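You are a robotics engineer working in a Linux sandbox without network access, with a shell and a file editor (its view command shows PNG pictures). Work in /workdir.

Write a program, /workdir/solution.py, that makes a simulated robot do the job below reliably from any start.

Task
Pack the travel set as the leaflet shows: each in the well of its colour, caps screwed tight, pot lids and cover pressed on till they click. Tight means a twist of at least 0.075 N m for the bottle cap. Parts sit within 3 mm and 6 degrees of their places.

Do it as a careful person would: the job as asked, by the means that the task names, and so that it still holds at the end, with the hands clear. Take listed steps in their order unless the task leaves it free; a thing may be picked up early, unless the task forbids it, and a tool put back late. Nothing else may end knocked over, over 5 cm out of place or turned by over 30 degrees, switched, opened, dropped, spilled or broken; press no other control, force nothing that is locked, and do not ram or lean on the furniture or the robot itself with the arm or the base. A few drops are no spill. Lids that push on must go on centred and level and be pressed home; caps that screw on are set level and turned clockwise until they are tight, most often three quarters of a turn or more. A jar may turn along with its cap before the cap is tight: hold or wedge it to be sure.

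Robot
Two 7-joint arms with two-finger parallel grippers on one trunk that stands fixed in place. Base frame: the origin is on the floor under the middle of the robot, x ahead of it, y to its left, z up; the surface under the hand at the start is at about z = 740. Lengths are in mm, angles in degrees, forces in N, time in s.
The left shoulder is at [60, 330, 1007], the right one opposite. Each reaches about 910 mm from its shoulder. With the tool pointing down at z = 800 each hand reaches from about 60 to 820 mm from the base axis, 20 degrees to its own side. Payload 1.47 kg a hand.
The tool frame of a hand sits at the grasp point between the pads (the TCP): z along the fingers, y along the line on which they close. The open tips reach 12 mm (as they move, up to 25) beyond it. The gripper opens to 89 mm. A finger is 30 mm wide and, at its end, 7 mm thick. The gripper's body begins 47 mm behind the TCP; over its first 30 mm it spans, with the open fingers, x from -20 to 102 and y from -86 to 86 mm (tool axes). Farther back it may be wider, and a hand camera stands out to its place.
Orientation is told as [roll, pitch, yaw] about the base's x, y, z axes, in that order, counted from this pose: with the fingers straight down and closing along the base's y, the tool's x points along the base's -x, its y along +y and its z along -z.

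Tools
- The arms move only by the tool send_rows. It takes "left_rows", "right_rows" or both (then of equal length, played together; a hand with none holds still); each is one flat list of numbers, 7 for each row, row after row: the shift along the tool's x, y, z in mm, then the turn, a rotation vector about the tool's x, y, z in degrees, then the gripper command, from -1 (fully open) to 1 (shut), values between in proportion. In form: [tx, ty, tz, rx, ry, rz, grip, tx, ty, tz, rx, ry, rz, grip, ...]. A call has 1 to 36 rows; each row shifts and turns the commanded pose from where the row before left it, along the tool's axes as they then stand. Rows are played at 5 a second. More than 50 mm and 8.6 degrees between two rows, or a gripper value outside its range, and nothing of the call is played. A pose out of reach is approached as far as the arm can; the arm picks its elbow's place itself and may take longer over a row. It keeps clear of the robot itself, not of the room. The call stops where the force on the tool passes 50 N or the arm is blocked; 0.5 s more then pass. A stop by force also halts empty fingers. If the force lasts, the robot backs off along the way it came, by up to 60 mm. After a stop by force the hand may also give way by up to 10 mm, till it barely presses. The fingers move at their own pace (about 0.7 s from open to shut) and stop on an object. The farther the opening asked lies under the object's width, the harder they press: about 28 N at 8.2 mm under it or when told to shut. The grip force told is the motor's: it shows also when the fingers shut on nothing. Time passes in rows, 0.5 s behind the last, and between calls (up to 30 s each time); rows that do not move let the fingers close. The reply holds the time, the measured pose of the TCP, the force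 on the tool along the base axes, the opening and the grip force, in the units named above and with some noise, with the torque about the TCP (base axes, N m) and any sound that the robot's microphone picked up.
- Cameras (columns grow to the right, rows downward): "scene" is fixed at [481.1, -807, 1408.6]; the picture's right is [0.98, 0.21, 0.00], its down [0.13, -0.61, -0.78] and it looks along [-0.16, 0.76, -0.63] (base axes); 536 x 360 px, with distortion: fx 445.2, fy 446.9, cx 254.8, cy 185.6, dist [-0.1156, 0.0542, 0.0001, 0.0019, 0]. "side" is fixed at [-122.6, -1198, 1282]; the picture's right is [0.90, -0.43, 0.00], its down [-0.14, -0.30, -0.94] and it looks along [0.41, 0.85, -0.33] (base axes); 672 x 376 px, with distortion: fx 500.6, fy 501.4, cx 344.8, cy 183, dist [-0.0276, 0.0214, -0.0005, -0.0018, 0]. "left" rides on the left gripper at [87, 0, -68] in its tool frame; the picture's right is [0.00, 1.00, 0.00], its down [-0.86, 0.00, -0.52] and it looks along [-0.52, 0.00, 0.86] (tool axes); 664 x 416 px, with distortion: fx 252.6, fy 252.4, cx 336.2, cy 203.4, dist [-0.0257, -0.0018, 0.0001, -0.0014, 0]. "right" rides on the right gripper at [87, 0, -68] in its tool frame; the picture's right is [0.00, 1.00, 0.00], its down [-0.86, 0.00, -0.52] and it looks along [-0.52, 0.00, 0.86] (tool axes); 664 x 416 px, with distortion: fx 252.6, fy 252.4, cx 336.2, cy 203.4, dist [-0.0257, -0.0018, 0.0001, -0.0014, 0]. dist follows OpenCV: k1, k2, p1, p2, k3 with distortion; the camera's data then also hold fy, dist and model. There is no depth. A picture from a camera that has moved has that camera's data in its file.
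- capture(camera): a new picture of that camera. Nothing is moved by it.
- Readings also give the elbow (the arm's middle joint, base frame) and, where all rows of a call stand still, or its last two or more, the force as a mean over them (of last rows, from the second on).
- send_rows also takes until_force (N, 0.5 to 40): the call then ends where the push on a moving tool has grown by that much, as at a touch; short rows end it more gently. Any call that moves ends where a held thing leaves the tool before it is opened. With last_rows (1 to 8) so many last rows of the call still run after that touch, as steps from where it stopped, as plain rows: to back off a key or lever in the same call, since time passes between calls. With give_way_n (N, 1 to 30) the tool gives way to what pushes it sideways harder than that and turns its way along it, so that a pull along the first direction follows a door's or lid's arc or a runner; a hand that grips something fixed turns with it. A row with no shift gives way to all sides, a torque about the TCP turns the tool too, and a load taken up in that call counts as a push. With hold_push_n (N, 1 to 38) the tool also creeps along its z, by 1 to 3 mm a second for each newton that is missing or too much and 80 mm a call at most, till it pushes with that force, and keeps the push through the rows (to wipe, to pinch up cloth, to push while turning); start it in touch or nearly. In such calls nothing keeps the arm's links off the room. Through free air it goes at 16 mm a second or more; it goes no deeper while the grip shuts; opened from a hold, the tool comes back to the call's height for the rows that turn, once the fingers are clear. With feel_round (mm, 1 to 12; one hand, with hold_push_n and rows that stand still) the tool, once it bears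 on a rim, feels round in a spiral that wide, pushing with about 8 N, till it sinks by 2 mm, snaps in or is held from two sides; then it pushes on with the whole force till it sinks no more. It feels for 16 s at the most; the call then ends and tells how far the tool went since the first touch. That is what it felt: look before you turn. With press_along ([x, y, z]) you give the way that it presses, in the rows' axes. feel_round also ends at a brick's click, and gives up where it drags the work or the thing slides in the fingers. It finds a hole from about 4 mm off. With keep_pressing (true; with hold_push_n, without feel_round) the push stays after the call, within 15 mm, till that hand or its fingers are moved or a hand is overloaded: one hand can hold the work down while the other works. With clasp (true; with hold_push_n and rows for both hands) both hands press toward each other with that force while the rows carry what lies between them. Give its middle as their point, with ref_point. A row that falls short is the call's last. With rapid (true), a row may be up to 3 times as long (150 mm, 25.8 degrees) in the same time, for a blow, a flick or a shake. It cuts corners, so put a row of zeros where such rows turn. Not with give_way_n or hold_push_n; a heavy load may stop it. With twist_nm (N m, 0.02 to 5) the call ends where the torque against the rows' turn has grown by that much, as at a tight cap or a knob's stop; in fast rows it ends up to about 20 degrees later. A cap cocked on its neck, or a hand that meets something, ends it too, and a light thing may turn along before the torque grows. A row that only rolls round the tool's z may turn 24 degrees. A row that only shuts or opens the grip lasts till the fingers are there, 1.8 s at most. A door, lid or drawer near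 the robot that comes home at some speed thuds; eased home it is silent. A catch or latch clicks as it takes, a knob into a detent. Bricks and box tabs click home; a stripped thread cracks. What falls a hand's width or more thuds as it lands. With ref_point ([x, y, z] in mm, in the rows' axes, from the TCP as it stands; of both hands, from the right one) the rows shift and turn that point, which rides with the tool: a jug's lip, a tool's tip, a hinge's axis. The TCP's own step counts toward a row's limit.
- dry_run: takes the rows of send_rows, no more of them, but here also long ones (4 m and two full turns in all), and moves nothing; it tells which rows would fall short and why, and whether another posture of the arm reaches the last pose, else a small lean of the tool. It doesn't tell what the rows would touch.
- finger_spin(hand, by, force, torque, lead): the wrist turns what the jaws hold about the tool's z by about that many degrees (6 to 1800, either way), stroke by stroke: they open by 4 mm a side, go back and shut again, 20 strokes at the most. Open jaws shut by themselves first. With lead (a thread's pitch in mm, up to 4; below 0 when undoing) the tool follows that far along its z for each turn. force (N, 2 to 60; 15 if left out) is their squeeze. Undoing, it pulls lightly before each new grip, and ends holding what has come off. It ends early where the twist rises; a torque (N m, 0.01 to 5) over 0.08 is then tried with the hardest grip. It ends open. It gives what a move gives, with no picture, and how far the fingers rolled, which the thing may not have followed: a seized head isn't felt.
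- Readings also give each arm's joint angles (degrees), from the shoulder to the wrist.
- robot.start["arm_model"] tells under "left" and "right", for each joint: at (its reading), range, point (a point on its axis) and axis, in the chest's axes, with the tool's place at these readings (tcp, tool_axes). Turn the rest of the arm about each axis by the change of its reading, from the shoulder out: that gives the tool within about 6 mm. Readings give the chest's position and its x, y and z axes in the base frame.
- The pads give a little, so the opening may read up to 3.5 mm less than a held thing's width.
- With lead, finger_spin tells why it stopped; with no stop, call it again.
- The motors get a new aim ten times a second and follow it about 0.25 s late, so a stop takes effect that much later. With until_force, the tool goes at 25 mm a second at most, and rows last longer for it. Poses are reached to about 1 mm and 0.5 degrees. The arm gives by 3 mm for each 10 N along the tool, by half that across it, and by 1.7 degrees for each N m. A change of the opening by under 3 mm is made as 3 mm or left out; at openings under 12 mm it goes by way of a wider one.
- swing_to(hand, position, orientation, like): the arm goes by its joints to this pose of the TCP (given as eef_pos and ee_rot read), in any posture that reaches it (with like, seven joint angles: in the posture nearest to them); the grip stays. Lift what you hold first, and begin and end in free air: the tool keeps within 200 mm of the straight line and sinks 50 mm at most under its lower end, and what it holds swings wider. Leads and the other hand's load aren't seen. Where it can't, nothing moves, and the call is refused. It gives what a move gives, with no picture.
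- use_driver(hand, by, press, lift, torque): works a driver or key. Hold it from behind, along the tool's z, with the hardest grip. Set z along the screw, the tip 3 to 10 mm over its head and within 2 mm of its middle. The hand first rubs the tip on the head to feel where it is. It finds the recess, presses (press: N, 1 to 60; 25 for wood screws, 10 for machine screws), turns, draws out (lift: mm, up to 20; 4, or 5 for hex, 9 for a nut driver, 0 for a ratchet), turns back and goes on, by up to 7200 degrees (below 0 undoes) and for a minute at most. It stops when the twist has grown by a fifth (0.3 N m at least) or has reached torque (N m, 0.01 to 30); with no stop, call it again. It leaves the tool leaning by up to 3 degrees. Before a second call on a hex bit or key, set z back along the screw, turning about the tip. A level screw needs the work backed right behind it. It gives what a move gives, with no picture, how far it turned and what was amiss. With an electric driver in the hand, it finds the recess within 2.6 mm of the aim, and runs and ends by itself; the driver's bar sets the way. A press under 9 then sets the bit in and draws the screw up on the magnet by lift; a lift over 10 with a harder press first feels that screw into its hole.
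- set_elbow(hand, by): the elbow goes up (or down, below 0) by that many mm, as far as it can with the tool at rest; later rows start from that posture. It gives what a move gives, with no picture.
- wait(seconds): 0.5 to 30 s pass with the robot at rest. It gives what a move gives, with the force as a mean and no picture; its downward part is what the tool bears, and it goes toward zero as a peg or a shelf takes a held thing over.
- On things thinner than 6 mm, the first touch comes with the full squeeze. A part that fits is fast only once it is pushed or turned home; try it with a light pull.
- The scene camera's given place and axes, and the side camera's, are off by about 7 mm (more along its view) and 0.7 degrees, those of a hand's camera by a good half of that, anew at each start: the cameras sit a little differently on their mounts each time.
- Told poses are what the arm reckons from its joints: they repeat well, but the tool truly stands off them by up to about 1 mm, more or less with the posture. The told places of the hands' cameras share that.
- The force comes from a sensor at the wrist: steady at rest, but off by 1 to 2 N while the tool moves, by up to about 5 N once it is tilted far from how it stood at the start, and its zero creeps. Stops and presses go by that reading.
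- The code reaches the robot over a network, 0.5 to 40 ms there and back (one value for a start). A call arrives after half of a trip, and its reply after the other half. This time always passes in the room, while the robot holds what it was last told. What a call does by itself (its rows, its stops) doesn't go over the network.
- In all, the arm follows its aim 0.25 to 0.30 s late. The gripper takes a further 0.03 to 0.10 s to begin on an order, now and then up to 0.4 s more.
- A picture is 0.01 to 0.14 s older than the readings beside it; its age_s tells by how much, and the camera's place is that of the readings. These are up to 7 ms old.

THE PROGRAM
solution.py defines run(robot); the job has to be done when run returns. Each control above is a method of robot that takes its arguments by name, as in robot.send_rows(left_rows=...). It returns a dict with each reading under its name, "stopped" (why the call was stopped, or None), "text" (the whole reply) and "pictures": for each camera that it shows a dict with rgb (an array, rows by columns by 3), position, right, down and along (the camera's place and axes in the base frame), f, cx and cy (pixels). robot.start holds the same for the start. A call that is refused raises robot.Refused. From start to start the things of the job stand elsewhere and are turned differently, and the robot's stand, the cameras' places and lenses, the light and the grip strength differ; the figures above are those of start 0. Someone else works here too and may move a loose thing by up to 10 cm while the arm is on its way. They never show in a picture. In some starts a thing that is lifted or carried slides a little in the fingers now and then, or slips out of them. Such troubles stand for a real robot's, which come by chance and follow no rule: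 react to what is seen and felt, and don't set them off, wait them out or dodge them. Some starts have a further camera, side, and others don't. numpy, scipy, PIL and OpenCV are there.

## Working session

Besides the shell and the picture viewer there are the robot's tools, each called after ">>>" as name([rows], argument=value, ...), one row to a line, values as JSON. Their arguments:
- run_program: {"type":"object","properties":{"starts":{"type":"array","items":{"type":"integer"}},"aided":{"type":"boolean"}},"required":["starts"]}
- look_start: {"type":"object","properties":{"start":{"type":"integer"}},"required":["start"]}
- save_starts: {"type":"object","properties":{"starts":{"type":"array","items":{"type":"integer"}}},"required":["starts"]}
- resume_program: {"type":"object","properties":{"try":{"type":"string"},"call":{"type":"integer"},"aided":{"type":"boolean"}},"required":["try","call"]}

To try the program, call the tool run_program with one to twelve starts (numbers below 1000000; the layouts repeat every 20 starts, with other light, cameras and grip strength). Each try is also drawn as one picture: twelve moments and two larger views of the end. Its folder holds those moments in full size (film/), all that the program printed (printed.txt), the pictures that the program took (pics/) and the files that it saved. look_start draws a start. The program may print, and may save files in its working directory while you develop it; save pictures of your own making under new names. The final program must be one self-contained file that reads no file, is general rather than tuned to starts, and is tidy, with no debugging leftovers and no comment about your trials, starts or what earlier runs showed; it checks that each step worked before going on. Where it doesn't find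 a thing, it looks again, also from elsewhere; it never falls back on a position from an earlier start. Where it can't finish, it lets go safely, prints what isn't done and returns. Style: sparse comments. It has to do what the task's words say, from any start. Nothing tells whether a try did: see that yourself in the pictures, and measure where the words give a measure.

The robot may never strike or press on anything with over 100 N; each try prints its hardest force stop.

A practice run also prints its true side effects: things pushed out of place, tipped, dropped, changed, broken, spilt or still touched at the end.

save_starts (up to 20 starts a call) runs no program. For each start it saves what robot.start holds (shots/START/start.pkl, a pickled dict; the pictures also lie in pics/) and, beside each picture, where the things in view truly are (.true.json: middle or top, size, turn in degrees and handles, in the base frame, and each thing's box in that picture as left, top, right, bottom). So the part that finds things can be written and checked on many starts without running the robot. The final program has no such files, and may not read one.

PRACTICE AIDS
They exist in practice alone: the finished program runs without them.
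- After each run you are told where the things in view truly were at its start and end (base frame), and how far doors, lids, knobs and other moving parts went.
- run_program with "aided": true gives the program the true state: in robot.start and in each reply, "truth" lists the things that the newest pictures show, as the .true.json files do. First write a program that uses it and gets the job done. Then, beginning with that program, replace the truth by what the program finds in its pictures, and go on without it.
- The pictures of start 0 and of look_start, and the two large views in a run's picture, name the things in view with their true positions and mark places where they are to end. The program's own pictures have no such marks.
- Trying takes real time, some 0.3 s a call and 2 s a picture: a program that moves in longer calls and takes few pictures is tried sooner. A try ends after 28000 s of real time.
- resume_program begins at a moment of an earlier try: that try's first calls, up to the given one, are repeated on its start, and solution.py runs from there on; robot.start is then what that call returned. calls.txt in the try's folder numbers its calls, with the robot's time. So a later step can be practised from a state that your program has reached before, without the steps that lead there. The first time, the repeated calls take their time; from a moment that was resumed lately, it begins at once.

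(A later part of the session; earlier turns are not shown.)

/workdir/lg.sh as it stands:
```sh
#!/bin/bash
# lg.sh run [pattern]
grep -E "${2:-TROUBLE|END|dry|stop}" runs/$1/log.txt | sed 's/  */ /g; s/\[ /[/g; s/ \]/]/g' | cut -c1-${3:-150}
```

```bash
cd /workdir && ./lg.sh 029_start28 "." 170 | awk -F'[][ ]' '$2>=530 && $2<=620' | head -70; cat dev.py
```

```text
[530 833s] fit measure_case case 5 [452.8 -57.5 758.] y-91.6 t0.0 d [-0.6 0.7 -0.] [0. -0. -0.1] s0.93 n863
[530 833s] fit measure_case case 5 [452.8 -57.5 758.] y-91.6 t0.0 d [-0.6 0.7 -0.] [0. -0. -0.1] s0.93 n863
[530 833s] found cover stage 0 [337.3 -63.7 785.6] y-90.0 t0.0 true [338.0, -64.0, 786.0] t0
[533 837s] fit recheck cover 1 [337.6 -64.6 785.6] y-90.2 t0.0 d [0.3 -0.9 -0.] [-0. -0. -0.1] s0.91 n191
[538 844s] feel pick right [337.5 -31.9 823.] left 0.7 off [-0.2 0.2] [-0.3 0.3 0.]
[539 846s] take cover right w58.1 yaw -90 pitch 0 j7 -41.4 [-32.5 0. 38.7]
[540 846s] TRUE held cover off [-0.3 -0.4 -0.4] tilt 0 est 0
[540 846s] fit learn_hold cover 1 [337.2 -63.8 785.6] y-89.8 t0.1 d [-0.1 -0.3 0.] [-0. -0. -0.] s0.89 n104
[543 849s] TRUE held cover off [25.6 -3. 39.2] tilt 37 est 0
[543 849s] TRUE new travel case [499.0, -53.0, 758.0] tilt 0
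[543 849s] TRUE new travel bottle [478.0, 31.0, 786.0] tilt 0
[543 849s] TRUE new cream pot [488.0, -11.0, 769.0] tilt 0
[543 849s] TRUE new travel bottle [500.0, -53.0, 786.0] tilt 0
[543 849s] TRUE new cream pot [509.0, -94.0, 769.0] tilt 0
[543 849s] TRUE new travel bottle [519.0, -136.0, 786.0] tilt 0
[543 849s] TRUE new pot lid [488.0, -11.0, 786.0] tilt 0
[543 849s] TRUE new pot lid [509.0, -94.0, 786.0] tilt 0
[543 849s] fit measure_case case 1 [451.2 -57.5 758.] y-89.9 t0.0 d [-1.6 -0.1 -0.] [-0. -0. 1.7] s0.03 n11
[543 849s] fit measure_case case 1 [451.3 -57.3 758.] y-88.4 t0.0 d [-1.5 0.2 -0.] [-0. -0. 3.2] s0.04 n13
[546 851s] TRUE held cover off [25.5 -2.1 39.1] tilt 38 est 0
[549 853s] TRUE held cover off [25.2 -2.3 38.4] tilt 38 est 0
[549 853s] fit measure_case case 2 [452.5 -57.5 758.] y-92.1 t0.0 d [-0.3 -0. -0.] [-0. 0. -0.6] s0.04 n19
[549 853s] fit measure_case case 2 [455.2 -55.8 758.] y-90.4 t0.0 d [2.4 1.7 -0.] [-0. -0. 1.1] s0.05 n24
[549 853s] fit find_case case 2 [603.9 -502. 758.] y-174.0 t0.0 d [-1.1 -6. 0.] [-0. 0. 6.] s0.15 n80
[549 853s] fit measure_case case 2 [603.9 -502. 758.] y-174.0 t0.0 d [0. 0. 0.] [0. 0. 0.] s0.00 n0
[549 853s] fit measure_case case 2 [600.2 -502.4 758.] y-174.2 t0.0 d [-3.8 -0.4 -0.] [0. -0. -0.2] s0.07 n12
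[563 869s] TRUE held cover off [25.5 -2.4 38.6] tilt 38 est 0
[566 872s] TRUE held cover off [25.7 -1.9 38.8] tilt 38 est 0
[569 875s] TRUE held cover off [26.6 -2.4 39.] tilt 38 est 0
[569 875s] fit measure_case case 6 [452.2 -57.1 758.] y-90.2 t0.0 d [-0.7 0.4 -0.] [-0. 0. 1.3] s0.04 n44
[569 875s] fit measure_case case 6 [453.2 -57.7 758.] y-86.3 t0.0 d [0.4 -0.3 0.] [-0. 0. 5.2] s0.06 n65
[569 875s] fit find_case case 6 [498.8 -52.1 758.] y-75.8 t0.0 d [-1.2 -0.1 -0.] [0. -0. 0.2] s0.58 n899
[569 875s] fit measure_case case 6 [498.9 -52.1 758.] y-75.7 t0.0 d [0. -0. -0.] [-0. -0. 0.1] s0.87 n774
[569 875s] fit measure_case case 6 [498.9 -52.1 758.] y-75.7 t0.0 d [0. -0. -0.] [-0. -0. 0.1] s0.87 n772
[574 888s] TRUE held cover off [9. 1.2 30.7] tilt 20 est 0
[574 888s] TRUE new travel case [521.0, -36.0, 758.0] tilt 0
[574 888s] TRUE new cream pot [499.0, 0.0, 769.0] tilt 0
[574 888s] TRUE new travel bottle [517.0, -36.0, 788.0] tilt 10
[574 888s] TRUE new cream pot [543.0, -73.0, 769.0] tilt 0
[574 888s] TRUE new travel bottle [568.0, -110.0, 788.0] tilt 6
[574 888s] TRUE new pot lid [499.0, 0.0, 786.0] tilt 0
[574 888s] TRUE new pot lid [543.0, -73.0, 786.0] tilt 0
[574 888s] fit measure_case case 1 [499.1 -50.5 758.] y-75.4 t0.0 d [0.3 1.6 0.] [0. 0. 0.4] s0.07 n25
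[574 888s] fit measure_case case 1 [500. -46.3 758.] y-74.6 t0.0 d [1.2 5.8 -0.] [-0. 0. 1.1] s0.10 n32
[577 890s] TRUE held cover off [8.5 0.7 31.] tilt 20 est 0
[580 892s] TRUE held cover off [8.5 0.9 30.6] tilt 20 est 0
[580 892s] fit measure_case case 2 [498.6 -49.5 758.] y-76.1 t0.0 d [-0.3 2.6 0.] [-0. -0. -0.4] s0.08 n35
[580 892s] fit measure_case case 2 [497.9 -47. 758.] y-73.6 t0.0 d [-1. 5.1 -0.] [-0. -0. 2.2] s0.10 n44
[580 892s] fit find_case case 2 [603.5 -503.3 758.] y-172.6 t0.0 d [-4.5 -7.3 0.] [-0. 0. 7.4] s0.17 n128
[580 892s] fit measure_case case 2 [603.5 -503.3 758.] y7.4 t0.0 d [0. 0. 0.] [0. -0. -0.] s0.00 n0
[580 892s] fit measure_case case 2 [599.4 -503.9 758.] y7.6 t0.0 d [-4.1 -0.6 -0.] [0. -0. 0.1] s0.06 n14
[594 908s] TRUE held cover off [8.2 0.8 31.3] tilt 20 est 0
[597 911s] TRUE held cover off [7.9 0.7 30.6] tilt 20 est 0
[600 914s] TRUE held cover off [9. 0.6 30.2] tilt 20 est 0
[600 914s] fit measure_case case 6 [499.4 -50.7 758.] y-74.8 t0.0 d [0.6 1.4 0.] [0. -0. 0.9] s0.12 n94
[600 914s] fit measure_case case 6 [499. -46.6 758.] y-72.1 t0.0 d [0.1 5.5 0.] [-0. 0. 3.6] s0.22 n172
[600 914s] fit find_case case 6 [518.6 -36.8 758.] y-58.2 t0.0 d [0.6 0.2 -0.] [-0. -0. 1.8] s0.53 n619
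[600 914s] fit measure_case case 6 [518.5 -36.8 758.] y-58.2 t0.0 d [-0. -0. -0.] [-0. -0. 0.] s0.73 n405
[600 914s] fit measure_case case 6 [518.4 -36.8 758.] y-58.1 t0.0 d [-0.1 -0.1 -0.] [-0. -0. 0.1] s0.74 n407
[603 926s] TRUE held cover off [8.3 0.8 30.4] tilt 20 est 0
[603 926s] TRUE new travel case [536.0, -18.0, 758.0] tilt 0
[603 926s] TRUE new cream pot [503.0, 9.0, 769.0] tilt 0
[603 926s] TRUE new travel bottle [533.0, -19.0, 788.0] tilt 8
[603 926s] TRUE new cream pot [568.0, -47.0, 769.0] tilt 0
[603 926s] TRUE new travel bottle [604.0, -72.0, 788.0] tilt 8
[603 926s] TRUE new pot lid [503.0, 9.0, 786.0] tilt 0
[603 926s] TRUE new pot lid [568.0, -47.0, 786.0] tilt 0
[603 926s] fit measure_case case 1 [518.8 -36.2 758.] y-57.2 t0.0 d [0.3 0.6 -0.] [-0. 0. 0.9] s0.07 n23
[603 926s] fit measure_case case 1 [517.5 -32.2 758.] y-56.0 t0.0 d [-1. 4.6 0.] [0. 0. 2.2] s0.10 n35
[606 928s] TRUE held cover off [8.5 0.7 30.7] tilt 19 est 0
np.set_printoptions(suppress=True)
import sys as _sys, time as _time
_L=open('log.txt','w'); _N=[0,0.0]
def _log(*a): print(f"[{_N[0]} {_N[1]:.0f}s]",*a,file=_L,flush=True)
def _d(sh,T): return f"{sh.middle(T).round(1)} y{yaw_of(T):.1f} t{leaning(T):.1f}"
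_fit=fit
def fit(shape,colour,views,T,*a,**k):
    f=_fit(shape,colour,views,T,*a,**k); who=_sys._getframe(1).f_code.co_name
    if who in ('<listcomp>','<genexpr>'): who=_sys._getframe(2).f_code.co_name
    if who not in ('find_part','settle','find_cover','in_fingers','fallen','find_loose','likeliest','likeness','search_cover'):
        ax=k.get('axes'); d=shape.middle(f.T)-shape.middle(T); r=turn_of(f.T@inv(T))
        if ax is not None: d=d@ax[:3,:3]; r=r@ax[:3,:3]
        _log('   fit',who,colour or '',shape.name,len(views),_d(shape,f.T),'d',d.round(1),r.round(1),f"s{f.score:.2f} n{f.count}")
    return f
def _wrap(cls,name,post):
    o=getattr(cls,name)
    def w(self,*a,**k):
        r=o(self,*a,**k); post(self,r,*a); return r
    setattr(cls,name,w)
_wrap(Arm,'feel',lambda s,r,*a:_log('   feel',_sys._getframe(2).f_code.co_name,s.side,s.at[:3,3].round(1),f"left {r:.1f}",'off',apply(inv(a[0]),s.at[:3,3])[:2].round(1),s.force))
_wrap(Arm,'take',lambda s,r,*a:_log('   take',s.part,s.side,f"w{s.width} yaw {yaw_of(s.at@FLIP):.0f} pitch {np.degrees(np.arcsin(s.at[2,0])):.0f} j7 {s.wrist}",s.part.shape.middle(s.in_hand).round(1)))
_inf=Job.in_fingers
def _i2(arm,view):
    r=_inf(arm,view); (lambda:None)(); _c=lambda:0
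    if _sys._getframe(1).f_code.co_name=='check_hold':
        b=arm.seen_in_hand; c=np.vstack(arm.part.shape.pieces); _log('   HOLD',arm.part,f"slid {norm(apply(r.T,c)-apply(b.T,c),axis=1).max():.1f} s{b.score:.2f}>{r.score:.2f}")
    return r
Job.in_fingers=staticmethod(_i2)
def _near(p):
    tr=[t for t in _TR.get('now') or [] if t['name'].endswith(p.shape.name)]
    if p.T is None or not tr: return ''
    t=min(tr,key=lambda t:norm(p.shape.middle(p.T)-t['centre'])); return f"true {t['centre']} t{t['tilt']}"
_wrap(Job,'search',lambda s,r,p,*a:_log('   found',p,'stage',p.stage,None if p.T is None else _d(p.shape,p.T),_near(p)))
_ti=Trouble.__init__
def _t(self,*a): _log('TROUBLE',*a); _ti(self,*a)
Trouble.__init__=_t
_pack=Job.pack
def _p(self,part): _log('PACK',part); return _pack(self,part)
Job.pack=_p
import pickle as _pk
_look=Arm.look; _JOB=[]; _ji=Job.__init__
def _j(self,r): _JOB.append(self); _ji(self,r)
Job.__init__=_j
_LK=open('looks.pkl','wb')
def _lk(self):
    v=_look(self); J=_JOB[0]
    _pk.dump(dict(call=_N[0],side=self.side,told=v.told,hand=self.at,width=self.width,mount=self.camera.mount,white=self.camera.white,case=J.case,board=J.board,
      parts=[(p.shape.name,p.colour,p.well,p.T,p.stage) for p in J.parts+[J.cover]],held=str(self.part),in_hand=self.in_hand,truth=_TR.get('now'),who=_sys._getframe(1).f_code.co_name),_LK); _LK.flush()
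    return v
Arm.look=_lk
_TR={'last':{}}
def _truth(o,n):
    tr=o.get('truth')
    if not tr or not _JOB: return
    tr=tr['things'] if isinstance(tr,dict) else tr
    _TR['now']=tr
    for a in _JOB[0].arms:
        if a.part and n=='capture' and a.side in o['pictures']:
            c=a.part.shape.middle(a.at@a.in_hand); ts=[t for t in tr if t['name'].endswith(a.part.shape.name)]
            if ts:
                t=min(ts,key=lambda t:norm(c-t['centre'])); _log('   TRUE held',a.part,'off',((t['centre']-c)@a.at[:3,:3]).round(1),'tilt',t['tilt'],'est',round(leaning(a.at@a.in_hand)))
    if n=='capture':
        for t in tr:
            if 'centre' not in t or t['name'].split()[-1] not in ('cap','lid','pot','bottle','cover','case'): continue
            seen=_TR['last'].setdefault(t['name'],[])
            if _N[0]>50 and t['centre'][2]<800 and all(norm(np.subtract(t['centre'],c))>6 for c in seen) and not any(a.part and norm(a.part.shape.middle(a.at@a.in_hand)-t['centre'])<8 for a in _JOB[0].arms) and (abs(apply(inv(_JOB[0].case),t['centre'])[1])>8 or 'case' in t['name']):
                _log('   TRUE new',t['name'],t['centre'],'tilt',t['tilt'])
            seen.append(t['centre'])
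class _Proxy:
    def __init__(s,r): s.r=r; s.start=r.start; s.Refused=r.Refused; s.f=open('calls_full.txt','w')
    def __getattr__(s,n):
        def call(**k):
            o=getattr(s.r,n)(**k); _N[0]+=1; _N[1]=o.get('clock',_N[1])
            side='left' if 'left_rows' in k or k.get('camera')=='left' else 'right'
            fr=_sys._getframe(1); names=[]
            while fr and len(names)<4: names.append(fr.f_code.co_name); fr=fr.f_back
            heard=[l for l in o['text'].splitlines() if l.startswith('heard')]
            if n=='dry_run':
                line=o['text'][:200]
                if 'short' in line: _log('   dry',side,names[2],line[line.find('('):])
            elif n=='capture': line=''
            else: line=f"{o[side+'_eef_pos']} {o[side+'_ee_rot']} F{o[side+'_contact_force']} M{o[side+'_moment']} w{o[side+'_grip_width']} f{o[side+'_finger_force']} j{o[side+'_joint angles']} {o['stopped'] or ''} {heard or ''}"
            print(_N[0],n,side,'<'.join(names[1:]),line,file=s.f,flush=True)
            _truth(o,n)
            if heard: _log('   ',heard,names[1:])
            if o['stopped'] and 'until_force' not in k: _log('   stop',names[1:],o['stopped'][:150],o[side+'_moment'])
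            return o
        return call
_run=run
def run(robot):
    _run(_Proxy(robot)); _log('END')
```

```bash
cd /workdir && sed -n 536,545p runs/029_start28/calls_full.txt | cut -c1-260; for s in 21 22 23 24 25 26 27 31 34 38; do echo "== $s"; grep -E "take cover|TRUE held cover|HOLD cover" runs/029_start$s/log.txt | sed 's/  */ /g' | cut -c1-100 | head -4; done
```

```text
536 send_rows right feel<w<pick [337.5, -32.1, 854.9] [-0.1, 0.1, -89.8] F[-0.2, 0.3, -0.3] M[-0.05, -0.02, 0.02] w72.1 f0.0 j[11.2, -2.4, 35.8, 139.4, 2.3, 42.6, -45.0]  
537 send_rows right feel<w<pick [336.6, -31.5, 851.8] [-0.1, 0.1, -89.8] F[-0.3, 0.3, 0.0] M[-0.07, -0.03, 0.01] w72.1 f0.1 j[11.2, -1.9, 35.9, 139.6, 1.9, 42.0, -44.6]  
538 send_rows right feel<w<pick [337.5, -31.9, 823.0] [-0.1, 0.1, -89.8] F[-0.3, 0.3, 0.0] M[-0.07, -0.02, 0.02] w72.1 f0.1 j[11.3, 2.9, 35.6, 140.9, -2.5, 36.9, -41.3]  
539 send_rows right grip<take<w [337.4, -31.3, 824.3] [-0.1, 0.1, -89.8] F[-0.3, -0.1, 3.0] M[-0.32, -0.03, -0.11] w58.1 f27.9 j[11.3, 2.7, 35.6, 140.8, -2.4, 37.0, -41.4]  
540 capture right _lk<learn_hold<pick 
541 send_rows right move<pick<fetch [336.9, -31.6, 844.1] [-0.1, 0.1, -89.8] F[-0.2, 0.3, -1.0] M[-0.05, -0.01, 0.01] w58.1 f28.1 j[11.3, -0.8, 35.8, 140.1, 0.9, 40.5, -43.8]  
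542 send_rows right move<travel<see_case [453.9, -25.2, 926.9] [0.2, 0.0, -91.2] F[-0.9, 0.0, -0.6] M[-0.12, 0.06, -0.02] w58.4 f27.8 j[8.3, 8.7, 30.8, 114.7, -5.4, 57.8, -47.0]  
543 capture right _lk<see_case<put_in 
544 dry_run right look_from<see_case<put_in every row is in reach
545 send_rows right move<travel<look_from [453.8, -25.2, 1048.8] [0.3, 0.1, -91.2] F[-0.1, 0.3, -0.9] M[-0.06, -0.01, 0.01] w58.4 f28.2 j[8.1, 3.8, 30.8, 99.7, -2.1, 76.7, -49.5]  
== 21
[493 755s] take cover right w58.1 yaw -90 pitch 0 j7 -46.5 [-32. 0. 37.2]
[494 755s] TRUE held cover off [ 0.7 0. -1.6] tilt 0 est 1
[497 759s] TRUE held cover off [-0.1 -0.1 -1.7] tilt 0 est 0
[497 759s] HOLD cover slid 0.5 s0.79>0.79
== 22
[476 704s] take cover left w80.8 yaw -96 pitch -0 j7 86.3 [-59.6 0. 24.7]
[486 725s] take cover right w58.0 yaw -180 pitch 0 j7 -19.0 [ 1.2 0. 38.1]
[523 778s] take cover left w58.0 yaw 90 pitch 0 j7 -35.5 [-32.4 -0. 37.1]
[524 778s] TRUE held cover off [ 0.1 -0.5 -1.4] tilt 0 est 0
== 23
[519 770s] take cover right w58.0 yaw -95 pitch -0 j7 -46.3 [-32. 0. 36.6]
[520 770s] TRUE held cover off [-0.4 -0. -1.8] tilt 0 est 0
[523 773s] TRUE held cover off [-1. -0.2 -1.3] tilt 0 est 0
[523 773s] HOLD cover slid 0.2 s0.84>0.86
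== 24
[617 928s] take cover right w58.1 yaw -90 pitch -0 j7 -75.6 [-31.9 0. 35.8]
[618 928s] TRUE held cover off [-0.1 0.1 -0.6] tilt 0 est 0
[621 931s] TRUE held cover off [-0.7 0.1 -1. ] tilt 0 est 0
[621 931s] HOLD cover slid 0.2 s0.53>0.76
== 25
[477 720s] take cover right w80.9 yaw -83 pitch -0 j7 -66.4 [-59.4 0. 26.6]
[488 742s] take cover left w58.1 yaw 180 pitch 0 j7 -16.4 [ 1.2 0. 37.7]
[528 802s] take cover right w58.1 yaw -90 pitch -0 j7 -47.9 [-31.7 -0. 36.7]
[529 802s] TRUE held cover off [ 0.7 0.9 -1.5] tilt 0 est 0
== 26
[477 734s] take cover right w58.0 yaw -90 pitch -0 j7 -56.8 [-32.4 -0. 36.9]
[478 734s] TRUE held cover off [-0.2 -0.1 -2. ] tilt 0 est 0
[481 737s] TRUE held cover off [-0.6 -0.4 -1. ] tilt 0 est 0
[481 737s] HOLD cover slid 0.4 s0.88>0.80
== 27
[496 770s] take cover left w58.0 yaw 90 pitch -0 j7 -54.2 [-31. 0. 37.3]
[497 770s] TRUE held cover off [-0.5 -0.3 -2.1] tilt 0 est 0
[500 773s] TRUE held cover off [-0.1 -0.2 -1.7] tilt 0 est 0
[500 773s] HOLD cover slid 0.1 s0.64>0.65
== 31
[617 963s] take cover right w58.0 yaw -90 pitch -0 j7 -70.3 [-32.3 -0. 37. ]
[618 963s] TRUE held cover off [ 0.6 -0.3 -1.6] tilt 0 est 0
[621 966s] TRUE held cover off [ 1.1 -0.8 2.9] tilt 3 est 0
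[621 966s] HOLD cover slid 0.1 s0.60>0.56
== 34
[645 986s] take cover right w58.1 yaw -90 pitch -0 j7 -59.2 [-31.3 -0. 37.9]
[646 986s] TRUE held cover off [ 1.3 0.1 -2. ] tilt 0 est 0
[649 989s] TRUE held cover off [2. 0.5 3.4] tilt 3 est 0
[649 989s] HOLD cover slid 0.2 s0.66>0.43
== 38
[535 828s] take cover left w57.9 yaw 90 pitch -0 j7 -32.6 [-32.6 0. 38.1]
[536 828s] TRUE held cover off [-0.7 -0.1 -2.2] tilt 0 est 0
[540 832s] TRUE held cover off [-0.3 0.1 -2. ] tilt 0 est 0
[540 832s] HOLD cover slid 0.5 s0.72>0.79
```

```bash
cd /workdir && ls runs/029_start28/pics | awk -F_ '$1>=535 && $1<=550' | head -20; cat src/a_geo.py
```

```text
"""Packs the travel set: bottles, caps, pots, lids and cover, seen through the hand cameras."""
import itertools
from dataclasses import dataclass
from functools import cached_property

import cv2
import numpy as np
from numpy.linalg import inv, norm
from scipy.spatial import ConvexHull, cKDTree
from scipy.spatial.transform import Rotation

UP = np.array([0.0, 0.0, 1.0])
TABLE = 740.0
FLOOR = TABLE + 6.0
WIDEST = 88.8


# ---- geometry

def pose(place=(0, 0, 0), turn=(0, 0, 0)):
    T = np.eye(4)
    T[:3, :3] = cv2.Rodrigues(np.radians(np.asarray(turn, float)))[0]
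    T[:3, 3] = place
    return T


def apply(T, points):
    return np.asarray(points, float) @ T[:3, :3].T + T[:3, 3]


def turn_of(T):
    return Rotation.from_matrix(T[:3, :3]).as_rotvec(degrees=True)


def unit(v):
    return v / (norm(v, axis=-1, keepdims=True) + 1e-12)


def wrap(angle, period=360):
    return (angle + period / 2) % period - period / 2


def between(a, b):
    return np.degrees(np.arctan2(norm(np.cross(a, b)), np.dot(a, b)))


def swing(a, b):
    """The shortest turn that takes direction a to b."""
    return pose(turn=unit(np.cross(a, b)) * between(a, b))


def standing(place, yaw=0.0, up=UP):
    return pose(place) @ swing(UP, up) @ pose(turn=(0, 0, yaw))


def yaw_of(T):
    level = swing(T[:3, 2], UP) @ T
    return np.degrees(np.arctan2(level[1, 0], level[0, 0]))


def leaning(T):
    return between(T[:3, 2], UP)


def frame_of(place, y, z):
    T = pose(place)
    T[:3, :3] = np.stack([np.cross(y, z), y, z], 1)
    return T


def shifted(T, by):
    return pose(by) @ T


def turned_about(T, point, turn):
    return pose(point, turn) @ shifted(T, -point)


def raised(T, z):
    return shifted(T, (0, 0, z - T[2, 3]))


FLIP = np.diag([-1.0, 1.0, -1.0, 1.0])


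def tool(place, yaw=0.0, up=UP):
    """A tool pose whose fingers point against up."""
    return standing(place, yaw, up) @ FLIP


def tip_length(opening):
    """How far the finger tips reach beyond the TCP; the fingers swing on 55 mm links."""
    return np.sqrt(55 ** 2 - (opening / 2 - 8.9) ** 2) - 30.0


def solve(residuals, sigmas, scale, rounds=3, x=None):
    """Robust Gauss-Newton fit with a prior of zero on each unknown."""
    sigmas = np.asarray(sigmas, float)
    x = np.zeros(len(sigmas)) if x is None else x
    for i in range(rounds):
        r = residuals(x)
        J = np.stack([(residuals(x + e) - r) / 1e-3 for e in np.eye(len(x)) * 1e-3], 1)
        w = (1 + (r / scale) ** 2) ** (-2.0 if i else -1.0)
        x = x - np.linalg.solve(J.T @ (J * w[:, None]) + np.diag(sigmas ** -2), J.T @ (w * r) + x / sigmas ** 2)
    return x, residuals(x)
```

```bash
cd /workdir && cat lk.py; cat v12.py | head -60; ls runs/029_start28 runs/029_start28/pics | head -20
```

```text
from off import *
import pickle
def looks(run):
    L=[]
    with open(f'runs/{run}/looks.pkl','rb') as f:
        try:
            while True: L.append(pickle.load(f))
        except EOFError: pass
    fs=sorted([f for f in glob.glob(f'runs/{run}/pics/*_left.png')+glob.glob(f'runs/{run}/pics/*_right.png') if not os.path.basename(f).startswith('000')],key=lambda f:int(os.path.basename(f).split('_')[0]))
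    assert len(fs)==len(L),(len(fs),len(L))
    for l,f in zip(L,fs): l['file']=f
    return L
def view_of(l,L=None):
    c=Camera(); m=[k for k in L if k['side']==l['side']][-1] if L else l
    c.mount,c.white=m['mount'],m['white']; v=View(loadpic(l['file']),c,l['hand'],l['width']); v.l=l; return v
SH={s.name:s for s in (BOTTLE,POT,CAP,LID,COVER)}
from lk import *
from multiprocessing import Pool
import itertools
class R:
    Refused=Exception
    start=pickle.load(open('shots/0/start.pkl','rb'))
def job_at(l):
    J=Job(R); J.case,J.board=l['case'],l['board']
    for n,c,w,T,st in l['parts'][:-1]:
        base=next((p for p in J.parts if p.colour==c),None); J.parts.append(Part(SH[n],c,w,base,T,st))
    J.cover.T,J.cover.stage=l['parts'][-1][3:]
    return J
def groups(L,after):
    G=[];g=[]
    for l in L:
        if l['call']<after: continue
        hi=l['hand'][2,3]>1000
        if l['who']!='look_from' or (g and (hi!=(g[-1]['hand'][2,3]>1000) or (hi and g[-1]['side']=='right' and l['side']=='left'))):
            if g: G.append(g)
            g=[]
        if l['who']=='look_from': g.append(l)
    return G+[g]*bool(g)
def one(a):
    Ls,name=a; vs=[view_of(l) for l in Ls]; J=job_at(Ls[-1]); p=next(p for p in J.parts+[J.cover] if str(p)==name); p.T=None
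    t0=time.time(); J.search(p,vs); tr=[t for l in Ls for t in l['truth'] if t['name'].endswith(p.shape.name)]
    if p.T is None: return f"{Ls[0]['call']} {len(vs)} None stage {p.stage} {time.time()-t0:.0f}s"
    c=p.shape.middle(p.T); t=min(tr,key=lambda t:norm(c-t['centre']))
    return f"{Ls[0]['call']} {len(vs)} {c.round()} e{norm(c-t['centre']):.1f} t{leaning(p.T):.0f}/{t['tilt']} {time.time()-t0:.0f}s"
def check(run,name,after,n=99):
    with Pool(2) as p:
        for r in p.map(one,[(g,name) for g in groups(looks(run),after)[:n]]): print(run,name,r)
if __name__=='__main__':
    check('026_start11','pink bottle',59); check('025_start11','pink bottle',59,2); check('025_start3','blue bottle',118,4)
runs/029_start28:
calls.txt
calls_full.txt
film
film.png
log.txt
looks.pkl
pics
printed.txt
solution.py

runs/029_start28/pics:
000_left.json
000_left.png
000_right.json
000_right.png
000_scene.json
000_scene.png
000_side.json
000_side.png
```

```bash
cd /workdir && sed -n 1,420p src/b_vision.py
```

```text
# ---- shapes, each with its origin in the middle of its underside

def ring(radius, z, n=48):
    a = np.arange(n) * 2 * np.pi / n
    return np.c_[radius * np.cos(a), radius * np.sin(a), np.full(n, float(z))]


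def drum(radius, low, high, edge=0.8):
    return np.vstack([ring(radius - edge, low), ring(radius, low + edge),
                      ring(radius, high - edge), ring(radius - edge, high)])


def box(xs, ys, zs):
    return np.array([[x, y, z] for x in xs for y in ys for z in zs], float)


def rounded_box(half_x, half_y, height, r):
    layers = []
    for a in np.radians([0, 30, 60, 90]):
        for z in (r - r * np.sin(a), height - r + r * np.sin(a)):
            points = ring(r * np.cos(a) + 0.01, z, 20)
            points[:, :2] += np.sign(points[:, :2].round(6)) * [half_x - r, half_y - r]
            layers.append(points)
    return np.vstack(layers)


@dataclass(eq=False)
class Shape:
    name: str
    pieces: list
    height: float
    width: float
    foil: float = 0.0

    @cached_property
    def skin(self):
        skins = list(self.pieces)
        for piece in self.pieces:
            grid = box(*[np.linspace(a, b, int((b - a) / 4) + 2) for a, b in zip(piece.min(0), piece.max(0))])
            planes = ConvexHull(piece).equations
            depth = (grid @ planes[:, :3].T + planes[:, 3]).max(1)
            skins.append(grid[(depth < 0.1) & (depth > -2)])
        return np.vstack(skins)

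    def middle(self, T):
        return apply(T, (0, 0, self.height / 2))

    def lowest(self, T):
        return apply(T, np.vstack(self.pieces))[:, 2].min()


BOTTLE = Shape("bottle", [rounded_box(15, 19, 56, 4), drum(8.75, 55, 68, 0.3)], 68, 38, 7.75)
POT = Shape("pot", [drum(18, 0, 27, 1.2), drum(15.5, 26, 35, 0.5)], 35, 36, 14.25)
CAP = Shape("cap", [drum(12.5, 0, 17)], 17, 25)
LID = Shape("lid", [drum(18, 0, 12)], 12, 36)
COVER = Shape("cover", [box((-115, 115), (-29, 29), (0, 81))], 81, 58)
CASE = Shape("case", [box((-115, 115), (-29, 29), (0, 24))], 24, 58)
BOARD = Shape("board", [box((-150, 150), (-145, 145), (0, 6))], 6, 290)
WELL_PITCH = 42.8
WELL_FLOOR = 6.0
HUES = {"pink": 10, "yellow": 78, "green": 165, "blue": -115, "purple": -60}


def stacked(base, top, height):
    pieces = base.pieces + [piece + (0, 0, height) for piece in top.pieces]
    return Shape(base.name, pieces, height + top.height, base.width)


def case_edges():
    """Points on the edges of the case's white top, with their normals away from the white."""
    def rectangle(a, b):
        along, across = np.arange(2.5 - a, a - 2.4, 3), np.arange(2.5 - b, b - 2.4, 3)
        rows = [[t, s * b, 0, s] for s in (-1, 1) for t in along] + [[s * a, t, s, 0] for s in (-1, 1) for t in across]
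        return np.array(rows, float)

    edges = [rectangle(111.9, 25.9)]
    for i in range(-2, 3):
        circle = ring(1, 0, 36)[:, :2]
        well = np.c_[circle * 18.55, circle] if i % 2 else rectangle(15.6, 19.65)
        edges.append(well * [1, 1, -1, -1] + [i * WELL_PITCH, 0, 0, 0])
    edges = np.vstack(edges)
    return np.c_[edges[:, :2], np.full(len(edges), 24.0)], np.c_[edges[:, 2:], np.zeros(len(edges))]


CASE_POINTS, CASE_NORMALS = case_edges()


def hand_pieces(opening):
    """Convex pieces that enclose the fingers and their links, in the tool frame."""
    half, tip = opening / 2, tip_length(opening)
    pieces = []
    for s in (-1, 1):
        pieces.append(np.vstack([box((-15, 15), (s * half, s * (half + 7)), (tip,)),
                                 box((-15, 15), (s * half, s * (half + 13)), (tip - 9, tip - 45))]))
        pieces.append(np.vstack([box((-18, 18), (s * half, s * (half + 22)), (tip - 38,)),
                                 box((-18, 18), (s * 8, s * (half + 45)), (tip - 72,))]))
    return pieces


# ---- pictures

class Camera:
    def __init__(self):
        self.mount = np.eye(4)
        self.white = np.ones(3, np.float32)


def sample(image, uv):
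    uv = np.asarray(uv, np.float32)
    if not uv.size:
        return np.zeros(uv.shape[:-1] + image.shape[2:], image.dtype)
    grid = uv.reshape(len(uv), -1, 2)
    values = cv2.remap(image, grid, None, cv2.INTER_LINEAR, borderMode=cv2.BORDER_CONSTANT)
    return values.reshape(uv.shape[:-1] + image.shape[2:])


def chroma(rgb):
    r, g, b = np.moveaxis(rgb, -1, 0)
    return (r - g) / 2 ** 0.5, (r + g - 2 * b) / 6 ** 0.5


class View:
    def __init__(self, picture, camera, hand, opening):
        self.camera, self.raw = camera, np.asarray(picture["rgb"])
        self.told = pose(picture["position"])
        axes = np.stack([picture["right"], picture["down"], picture["along"]], 1)
        self.told[:3, :3] = Rotation.from_matrix(axes).as_matrix()
        self.focal = np.array([picture["f"], picture.get("fy", picture["f"])])
        self.centre = np.array([picture["cx"], picture["cy"]])
        self.dist = picture.get("dist", np.zeros(5))
        self.hand, self.cache = hand, {}
        self.free = np.zeros(self.raw.shape[:2], np.uint8)
        self.free[3:-32, 3:-3] = 1
        for piece in hand_pieces(opening):
            self.paint(self.free, apply(hand, piece), 0, 5)

    @property
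    def eye(self):
        return (self.told @ self.camera.mount)[:3, 3]

    def project(self, points, mount=None):
        T = self.told @ (self.camera.mount if mount is None else mount)
        q = (points - T[:3, 3]) @ T[:3, :3]
        depth = np.maximum(q[..., 2], 1)
        x, y = q[..., 0] / depth, q[..., 1] / depth
        k1, k2, p1, p2, k3 = self.dist
        r = np.minimum(x * x + y * y, 4)
        gain = 1 + r * (k1 + r * (k2 + r * k3))
        return np.stack([x * gain + 2 * p1 * x * y + p2 * (r + 2 * x * x),
                         y * gain + p1 * (r + 2 * y * y) + 2 * p2 * x * y], -1) * self.focal + self.centre

    def pixels_per_mm(self, point):
        return self.focal[0] / max((point - self.eye) @ self.told[:3, 2], 30)

    def paint(self, image, points, value, margin):
        hull = cv2.convexHull(np.clip(self.project(points), -5000, 5000).round().astype(np.int32))
        cv2.fillConvexPoly(image, hull, value)
        cv2.polylines(image, [hull], True, value, margin)

    def clear_of(self, things, point=None):
        """Where the picture is hidden neither by the hand nor by those things that stand before a point."""
        free = self.free.copy()
        for shape, T in things:
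            if point is None or norm(T[:2, 3] - self.eye[:2]) < norm(point[:2] - self.eye[:2]) or T[2, 3] > point[2]:
                for piece in shape.pieces:
                    self.paint(free, apply(T, piece), 0, 6)
        return free

    def layer(self, name):
        key = (name, *self.camera.white)
        if key not in self.cache:
            self.cache[key] = self.make_layer(name).astype(np.float32)
        return self.cache[key]

    def make_layer(self, name):
        rgb = self.raw / self.camera.white
        if name == "white":
            return rgb.min(2)
        if name == "light":
            return rgb.mean(2) + 8
        if name == "dark":
            return -np.minimum(self.layer("light"), 100)
        if name == "tint":
            return np.clip(rgb[..., 1] - rgb[..., 0] - 0.02 * self.layer("light"), -2, 12)
        if name == "glass":
            return 4 * self.layer("tint") + np.minimum(self.layer("light"), 75)
        a, b = chroma(rgb)
        if name == "vivid":
            return np.hypot(a, b) / self.layer("light")
        c, s = np.cos(np.radians(HUES[name])), np.sin(np.radians(HUES[name]))
        return np.maximum(a * c + b * s - abs(b * c - a * s), 0)

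    def share(self, colour):
        return np.clip((self.layer(colour) / self.layer("light") - 0.12) / 0.1, 0, 1)

    def outline(self, points, spacing=2.5):
        """Points along the outline of a convex piece, and the outward normals in the picture."""
        uv = self.project(points)
        order = cv2.convexHull(uv.astype(np.float32), returnPoints=False)[:, 0]
        order = np.r_[order, order[0]]
        run = np.r_[0, np.cumsum(norm(np.diff(uv[order], axis=0), axis=1))]
        stations = np.linspace(0, run[-1], int(np.clip(run[-1] / spacing, 16, 220)), endpoint=False)

        def at(s):
            return np.stack([np.interp(s % (run[-1] + 1e-9), run, points[order, i]) for i in range(3)], 1)

        tangent = unit(self.project(at(stations + 1)) - self.project(at(stations - 1)))
        return at(stations), np.c_[tangent[:, 1], -tangent[:, 0]], uv[order]

    def falling_edges(self, layer, uv, normals, reach, width=1):
        """How far along each normal the layer falls most steeply, and by how much."""
        steps = np.arange(-reach - 1, reach + 1.01, 0.5)
        line = uv[:, None] + normals[:, None] * steps[None, :, None]
        side = np.c_[-normals[:, 1], normals[:, 0]][:, None]
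        profile = np.mean([sample(self.layer(layer), line + side * k) for k in range(-width, width + 1)], 0)
        if width > 1:
            profile = cv2.GaussianBlur(profile, (int(reach) | 1, 1), 0)
        fall = profile[:, :-2] - profile[:, 2:]
        near = fall * (1 - 0.4 * (steps[1:-1] / reach) ** 2)
        k, i = np.clip(np.argmax(near, 1), 1, fall.shape[1] - 2), np.arange(len(uv))
        a, b, c = fall[i, k - 1], fall[i, k], fall[i, k + 1]
        return steps[k + 1] + 0.5 * np.clip((a - c) / np.minimum(2 * (a - 2 * b + c), -1e-6), -1, 1), b


@dataclass
class Edges:
    """Edges found in one view for points of a shape, out of all the points that should have shown."""
    view: View
    points: np.ndarray
    normals: np.ndarray
    found: np.ndarray
    expected: int

    def errors(self, T, mount=None):
        return np.sum(self.view.project(apply(T, self.points), mount) * self.normals, 1) - self.found


def gather(view, T, world, normals, layer, reach, free, least, width=1, keep=None):
    uv = view.project(world)
    shown = sample(free, uv) > 0
    if keep is not None:
        shown &= keep(uv, normals)
    world, uv, normals = world[shown], uv[shown], normals[shown]
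    offset, fall = view.falling_edges(layer, uv, normals, reach, width) if len(uv) else (np.zeros(0), np.zeros(0))
    good = (fall > least) & (abs(offset) < reach)
    good &= sample(free, uv + normals * offset[:, None]) > 0
    return Edges(view, apply(inv(T), world[good]), normals[good],
                 (np.sum(uv * normals, 1) + offset)[good], len(uv))


def top_edges(view, T, reach, free):
    world = apply(T, CASE_POINTS)
    uv = view.project(world)
    tangent = unit(view.project(world + np.cross(CASE_NORMALS, UP) @ T[:3, :3].T * 0.1) - uv)
    normals = np.c_[-tangent[:, 1], tangent[:, 0]]
    normals *= np.sign(np.sum((view.project(world + CASE_NORMALS @ T[:3, :3].T * 0.1) - uv) * normals, 1))[:, None]
    return [gather(view, T, world, normals, "white", reach, free, 8)]


def part_edges(view, shape, colour, T, reach, free, sunk=0):
    outlines = [view.outline(apply(T, piece)) for piece in shape.pieces]
    share = view.share(colour)

    def not_behind_another(uv, normals):
        inside = uv - normals * 2
        return (sample(view.layer("vivid"), inside) < 0.25) | (sample(share, inside) > 0.3)

    sets = []
    for i, (world, normals, _) in enumerate(outlines):
        keep = np.ones(len(world), bool)
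        for _, _, hull in outlines[:i] + outlines[i + 1:]:
            hull = hull.astype(np.float32)
            keep &= [cv2.pointPolygonTest(hull, tuple(p), True) < -1.5 for p in view.project(world)]
        heights = apply(inv(T), world)[:, 2]
        keep &= (heights > sunk - 1) & (heights < shape.height + (-2 if shape.foil else 1))
        sets.append(gather(view, T, world[keep], normals[keep], colour, reach, free, 2.0, keep=not_behind_another))
    lid = apply(T, (0, 0, shape.height))
    if shape.foil and unit(view.eye - lid) @ T[:3, 2] > 0.3:
        world, normals, _ = view.outline(apply(T, ring(shape.foil, shape.height)))
        sets.append(gather(view, T, world, normals, "white", reach, free, 8))
    return sets


def cover_edges(view, T, reach, free):
    world, normals, _ = view.outline(apply(T, COVER.pieces[0]), 4)
    inside = (view.project(world) - view.centre) / view.focal

    def on_plain_ground(uv, normals):
        return sum(sample(view.layer("vivid"), uv + normals * k) > 0.25 for k in (-4, 0, 4)) == 0

    near = norm(inside, axis=1) < 1.6
    return [gather(view, T, world[near], normals[near], "glass" if reach < 7 else "tint", reach, free,
                   1.5 if reach < 7 else 0.2, 5, on_plain_ground)]


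def board_edges(view, T, reach, free):
    world, normals, _ = view.outline(apply(T, BOARD.pieces[0]), 4)
    return [gather(view, T, world, normals, "dark", reach, free, 6)]


@dataclass
class Fit:
    T: np.ndarray
    score: float
    count: int

    @property
    def good(self):
        return self.score > 0.6 and self.count >= 25


def score_of(found):
    return found.score * min(found.count / 25, 1)


def fit(shape, colour, views, T, sigmas, reaches=(6, 3, 2), others=(), axes=None, riders=(), sunk=0):
    """Moves a shape till its edges lie on those in the views.

    The sigmas say how far it may shift along and turn about the axes (of the base, if none are given);
    the reaches are those of the search for edges in each round, in mm. Riders are parts that stand in
    the case; sunk is how much of a part is hidden in its well.
    """
    middle = shape.middle(T)
    frame = pose(middle) if axes is None else np.block([[axes[:3, :3], middle[:, None]], [np.zeros(3), 1]])
    local = inv(frame) @ T
    views = [v for v in views if (middle - v.eye) @ v.told[:3, 2] > 40]
    carried = [(s, T @ R) for s, _, R in riders]
    masks = [v.clear_of([*others, *carried], None if shape is CASE else middle) for v in views]
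    rider_masks = {v: [v.clear_of([*others, *carried[:i], *carried[i + 1:]], s.middle(R))
                       for i, (s, R) in enumerate(carried)] for v in views}

    def placed(x):
        return frame @ pose(x[:3], x[3:]) @ local

    x, errors, expected = np.zeros(6), np.zeros(0), 0
    for reach in reaches:
        sets = []
        for view, free in zip(views, masks):
            pixels = float(np.clip(np.round(reach * view.pixels_per_mm(middle)), 2, 24))
            if shape is CASE:
                sets += top_edges(view, placed(x), pixels, free)
                for (rider, hue, R), mask in zip(riders, rider_masks[view]):
                    for edges in part_edges(view, rider, hue, placed(x) @ R, pixels, mask, 22):
                        edges.points = apply(R, edges.points)
                        sets.append(edges)
            elif shape is BOARD:
                sets += board_edges(view, placed(x), pixels, free)
            elif shape is COVER:
                sets += cover_edges(view, placed(x), pixels + 1, free)
            else:
                sets += part_edges(view, shape, colour, placed(x), pixels, free, sunk)
        expected = sum(s.expected for s in sets)
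        sets = [s for s in sets if len(s.found)]
        if sum(len(s.found) for s in sets) < 8:
            return Fit(T, 0.0, 0)
        x, errors = solve(lambda y: np.concatenate([s.errors(placed(y)) for s in sets]),
                          sigmas, max(reach / 2, 1.0), x=x)
    count = int(np.sum(abs(errors) < 1.3))
    return Fit(placed(x), count / expected, count)


def calibrate(camera, views, case):
    """Finds how the camera really sits on its mount, from views of the case. Gives the case's pose."""
    x = np.zeros(12)

    def unpack(y):
        return case @ pose(y[:3], y[3:6]), pose(y[6:9], y[9:])

    for reach in (10, 6, 3, 2):
        T, camera.mount = unpack(x)
        sets = [s for v in views for s in top_edges(v, T, reach, v.free)]
        x, errors = solve(lambda y: np.concatenate([s.errors(*unpack(y)) for s in sets]),
                          [10, 10, 0.1, 0.02, 0.02, 5, 5, 5, 8, 1, 1, 1], reach / 3, 4, x)
    T, camera.mount = unpack(x)
    count = int(np.sum(abs(errors) < 1))
    return Fit(T, count / max(sum(s.expected for s in sets), 1), count)


def balance(camera, views, case):
    """Takes the case's top for white."""
    spots = apply(case, [[x, y, 24] for x in np.arange(-105, 106, 5) for y in (-23, 23)])
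    values = []
    for view in views:
        uv = view.project(spots)
        values.append(sample(view.raw, uv)[sample(view.free, uv) > 0])
    values = np.vstack(values).astype(float)
    values = values[(values.max(1) < 250) & (values.min(1) > 0.7 * np.median(values))]
    if len(values) > 20:
        level = values.mean(1, keepdims=True)
        camera.white = (np.median(values / level, 0) * np.median(level) / 180).astype(np.float32)


def well_colours(views, case):
    colours = []
    for i in range(-2, 3):
        spots = apply(case, box(i * WELL_PITCH + np.arange(-9, 10, 3), np.arange(-9, 10, 3), (WELL_FLOOR,)))
        colours.append(max(HUES, key=lambda c: sum(sample(v.share(c) * v.free, v.project(spots)).sum() for v in views)))
    return colours


# ---- searching the table

GRID_STEP = 3.0
GRID = np.stack(np.meshgrid(np.arange(170, 720, GRID_STEP), np.arange(-520, 460, GRID_STEP), indexing="ij"), -1)


def plan_view(views, image_of, heights):
    """For each spot of the table, the mean of what the views show at those heights over it."""
    total, seen = np.zeros(GRID.shape[:2], np.float32), np.zeros(GRID.shape[:2], np.float32)
    for view in views:
        image = (image_of(view) * view.free).astype(np.float32)
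        for z in heights:
            uv = view.project(np.dstack([GRID, np.full(GRID.shape[:2], z)]))
            total += sample(image, uv)
            seen += sample(view.free.astype(np.float32), uv)
    return total / np.maximum(seen, 0.5), seen / len(heights)
```

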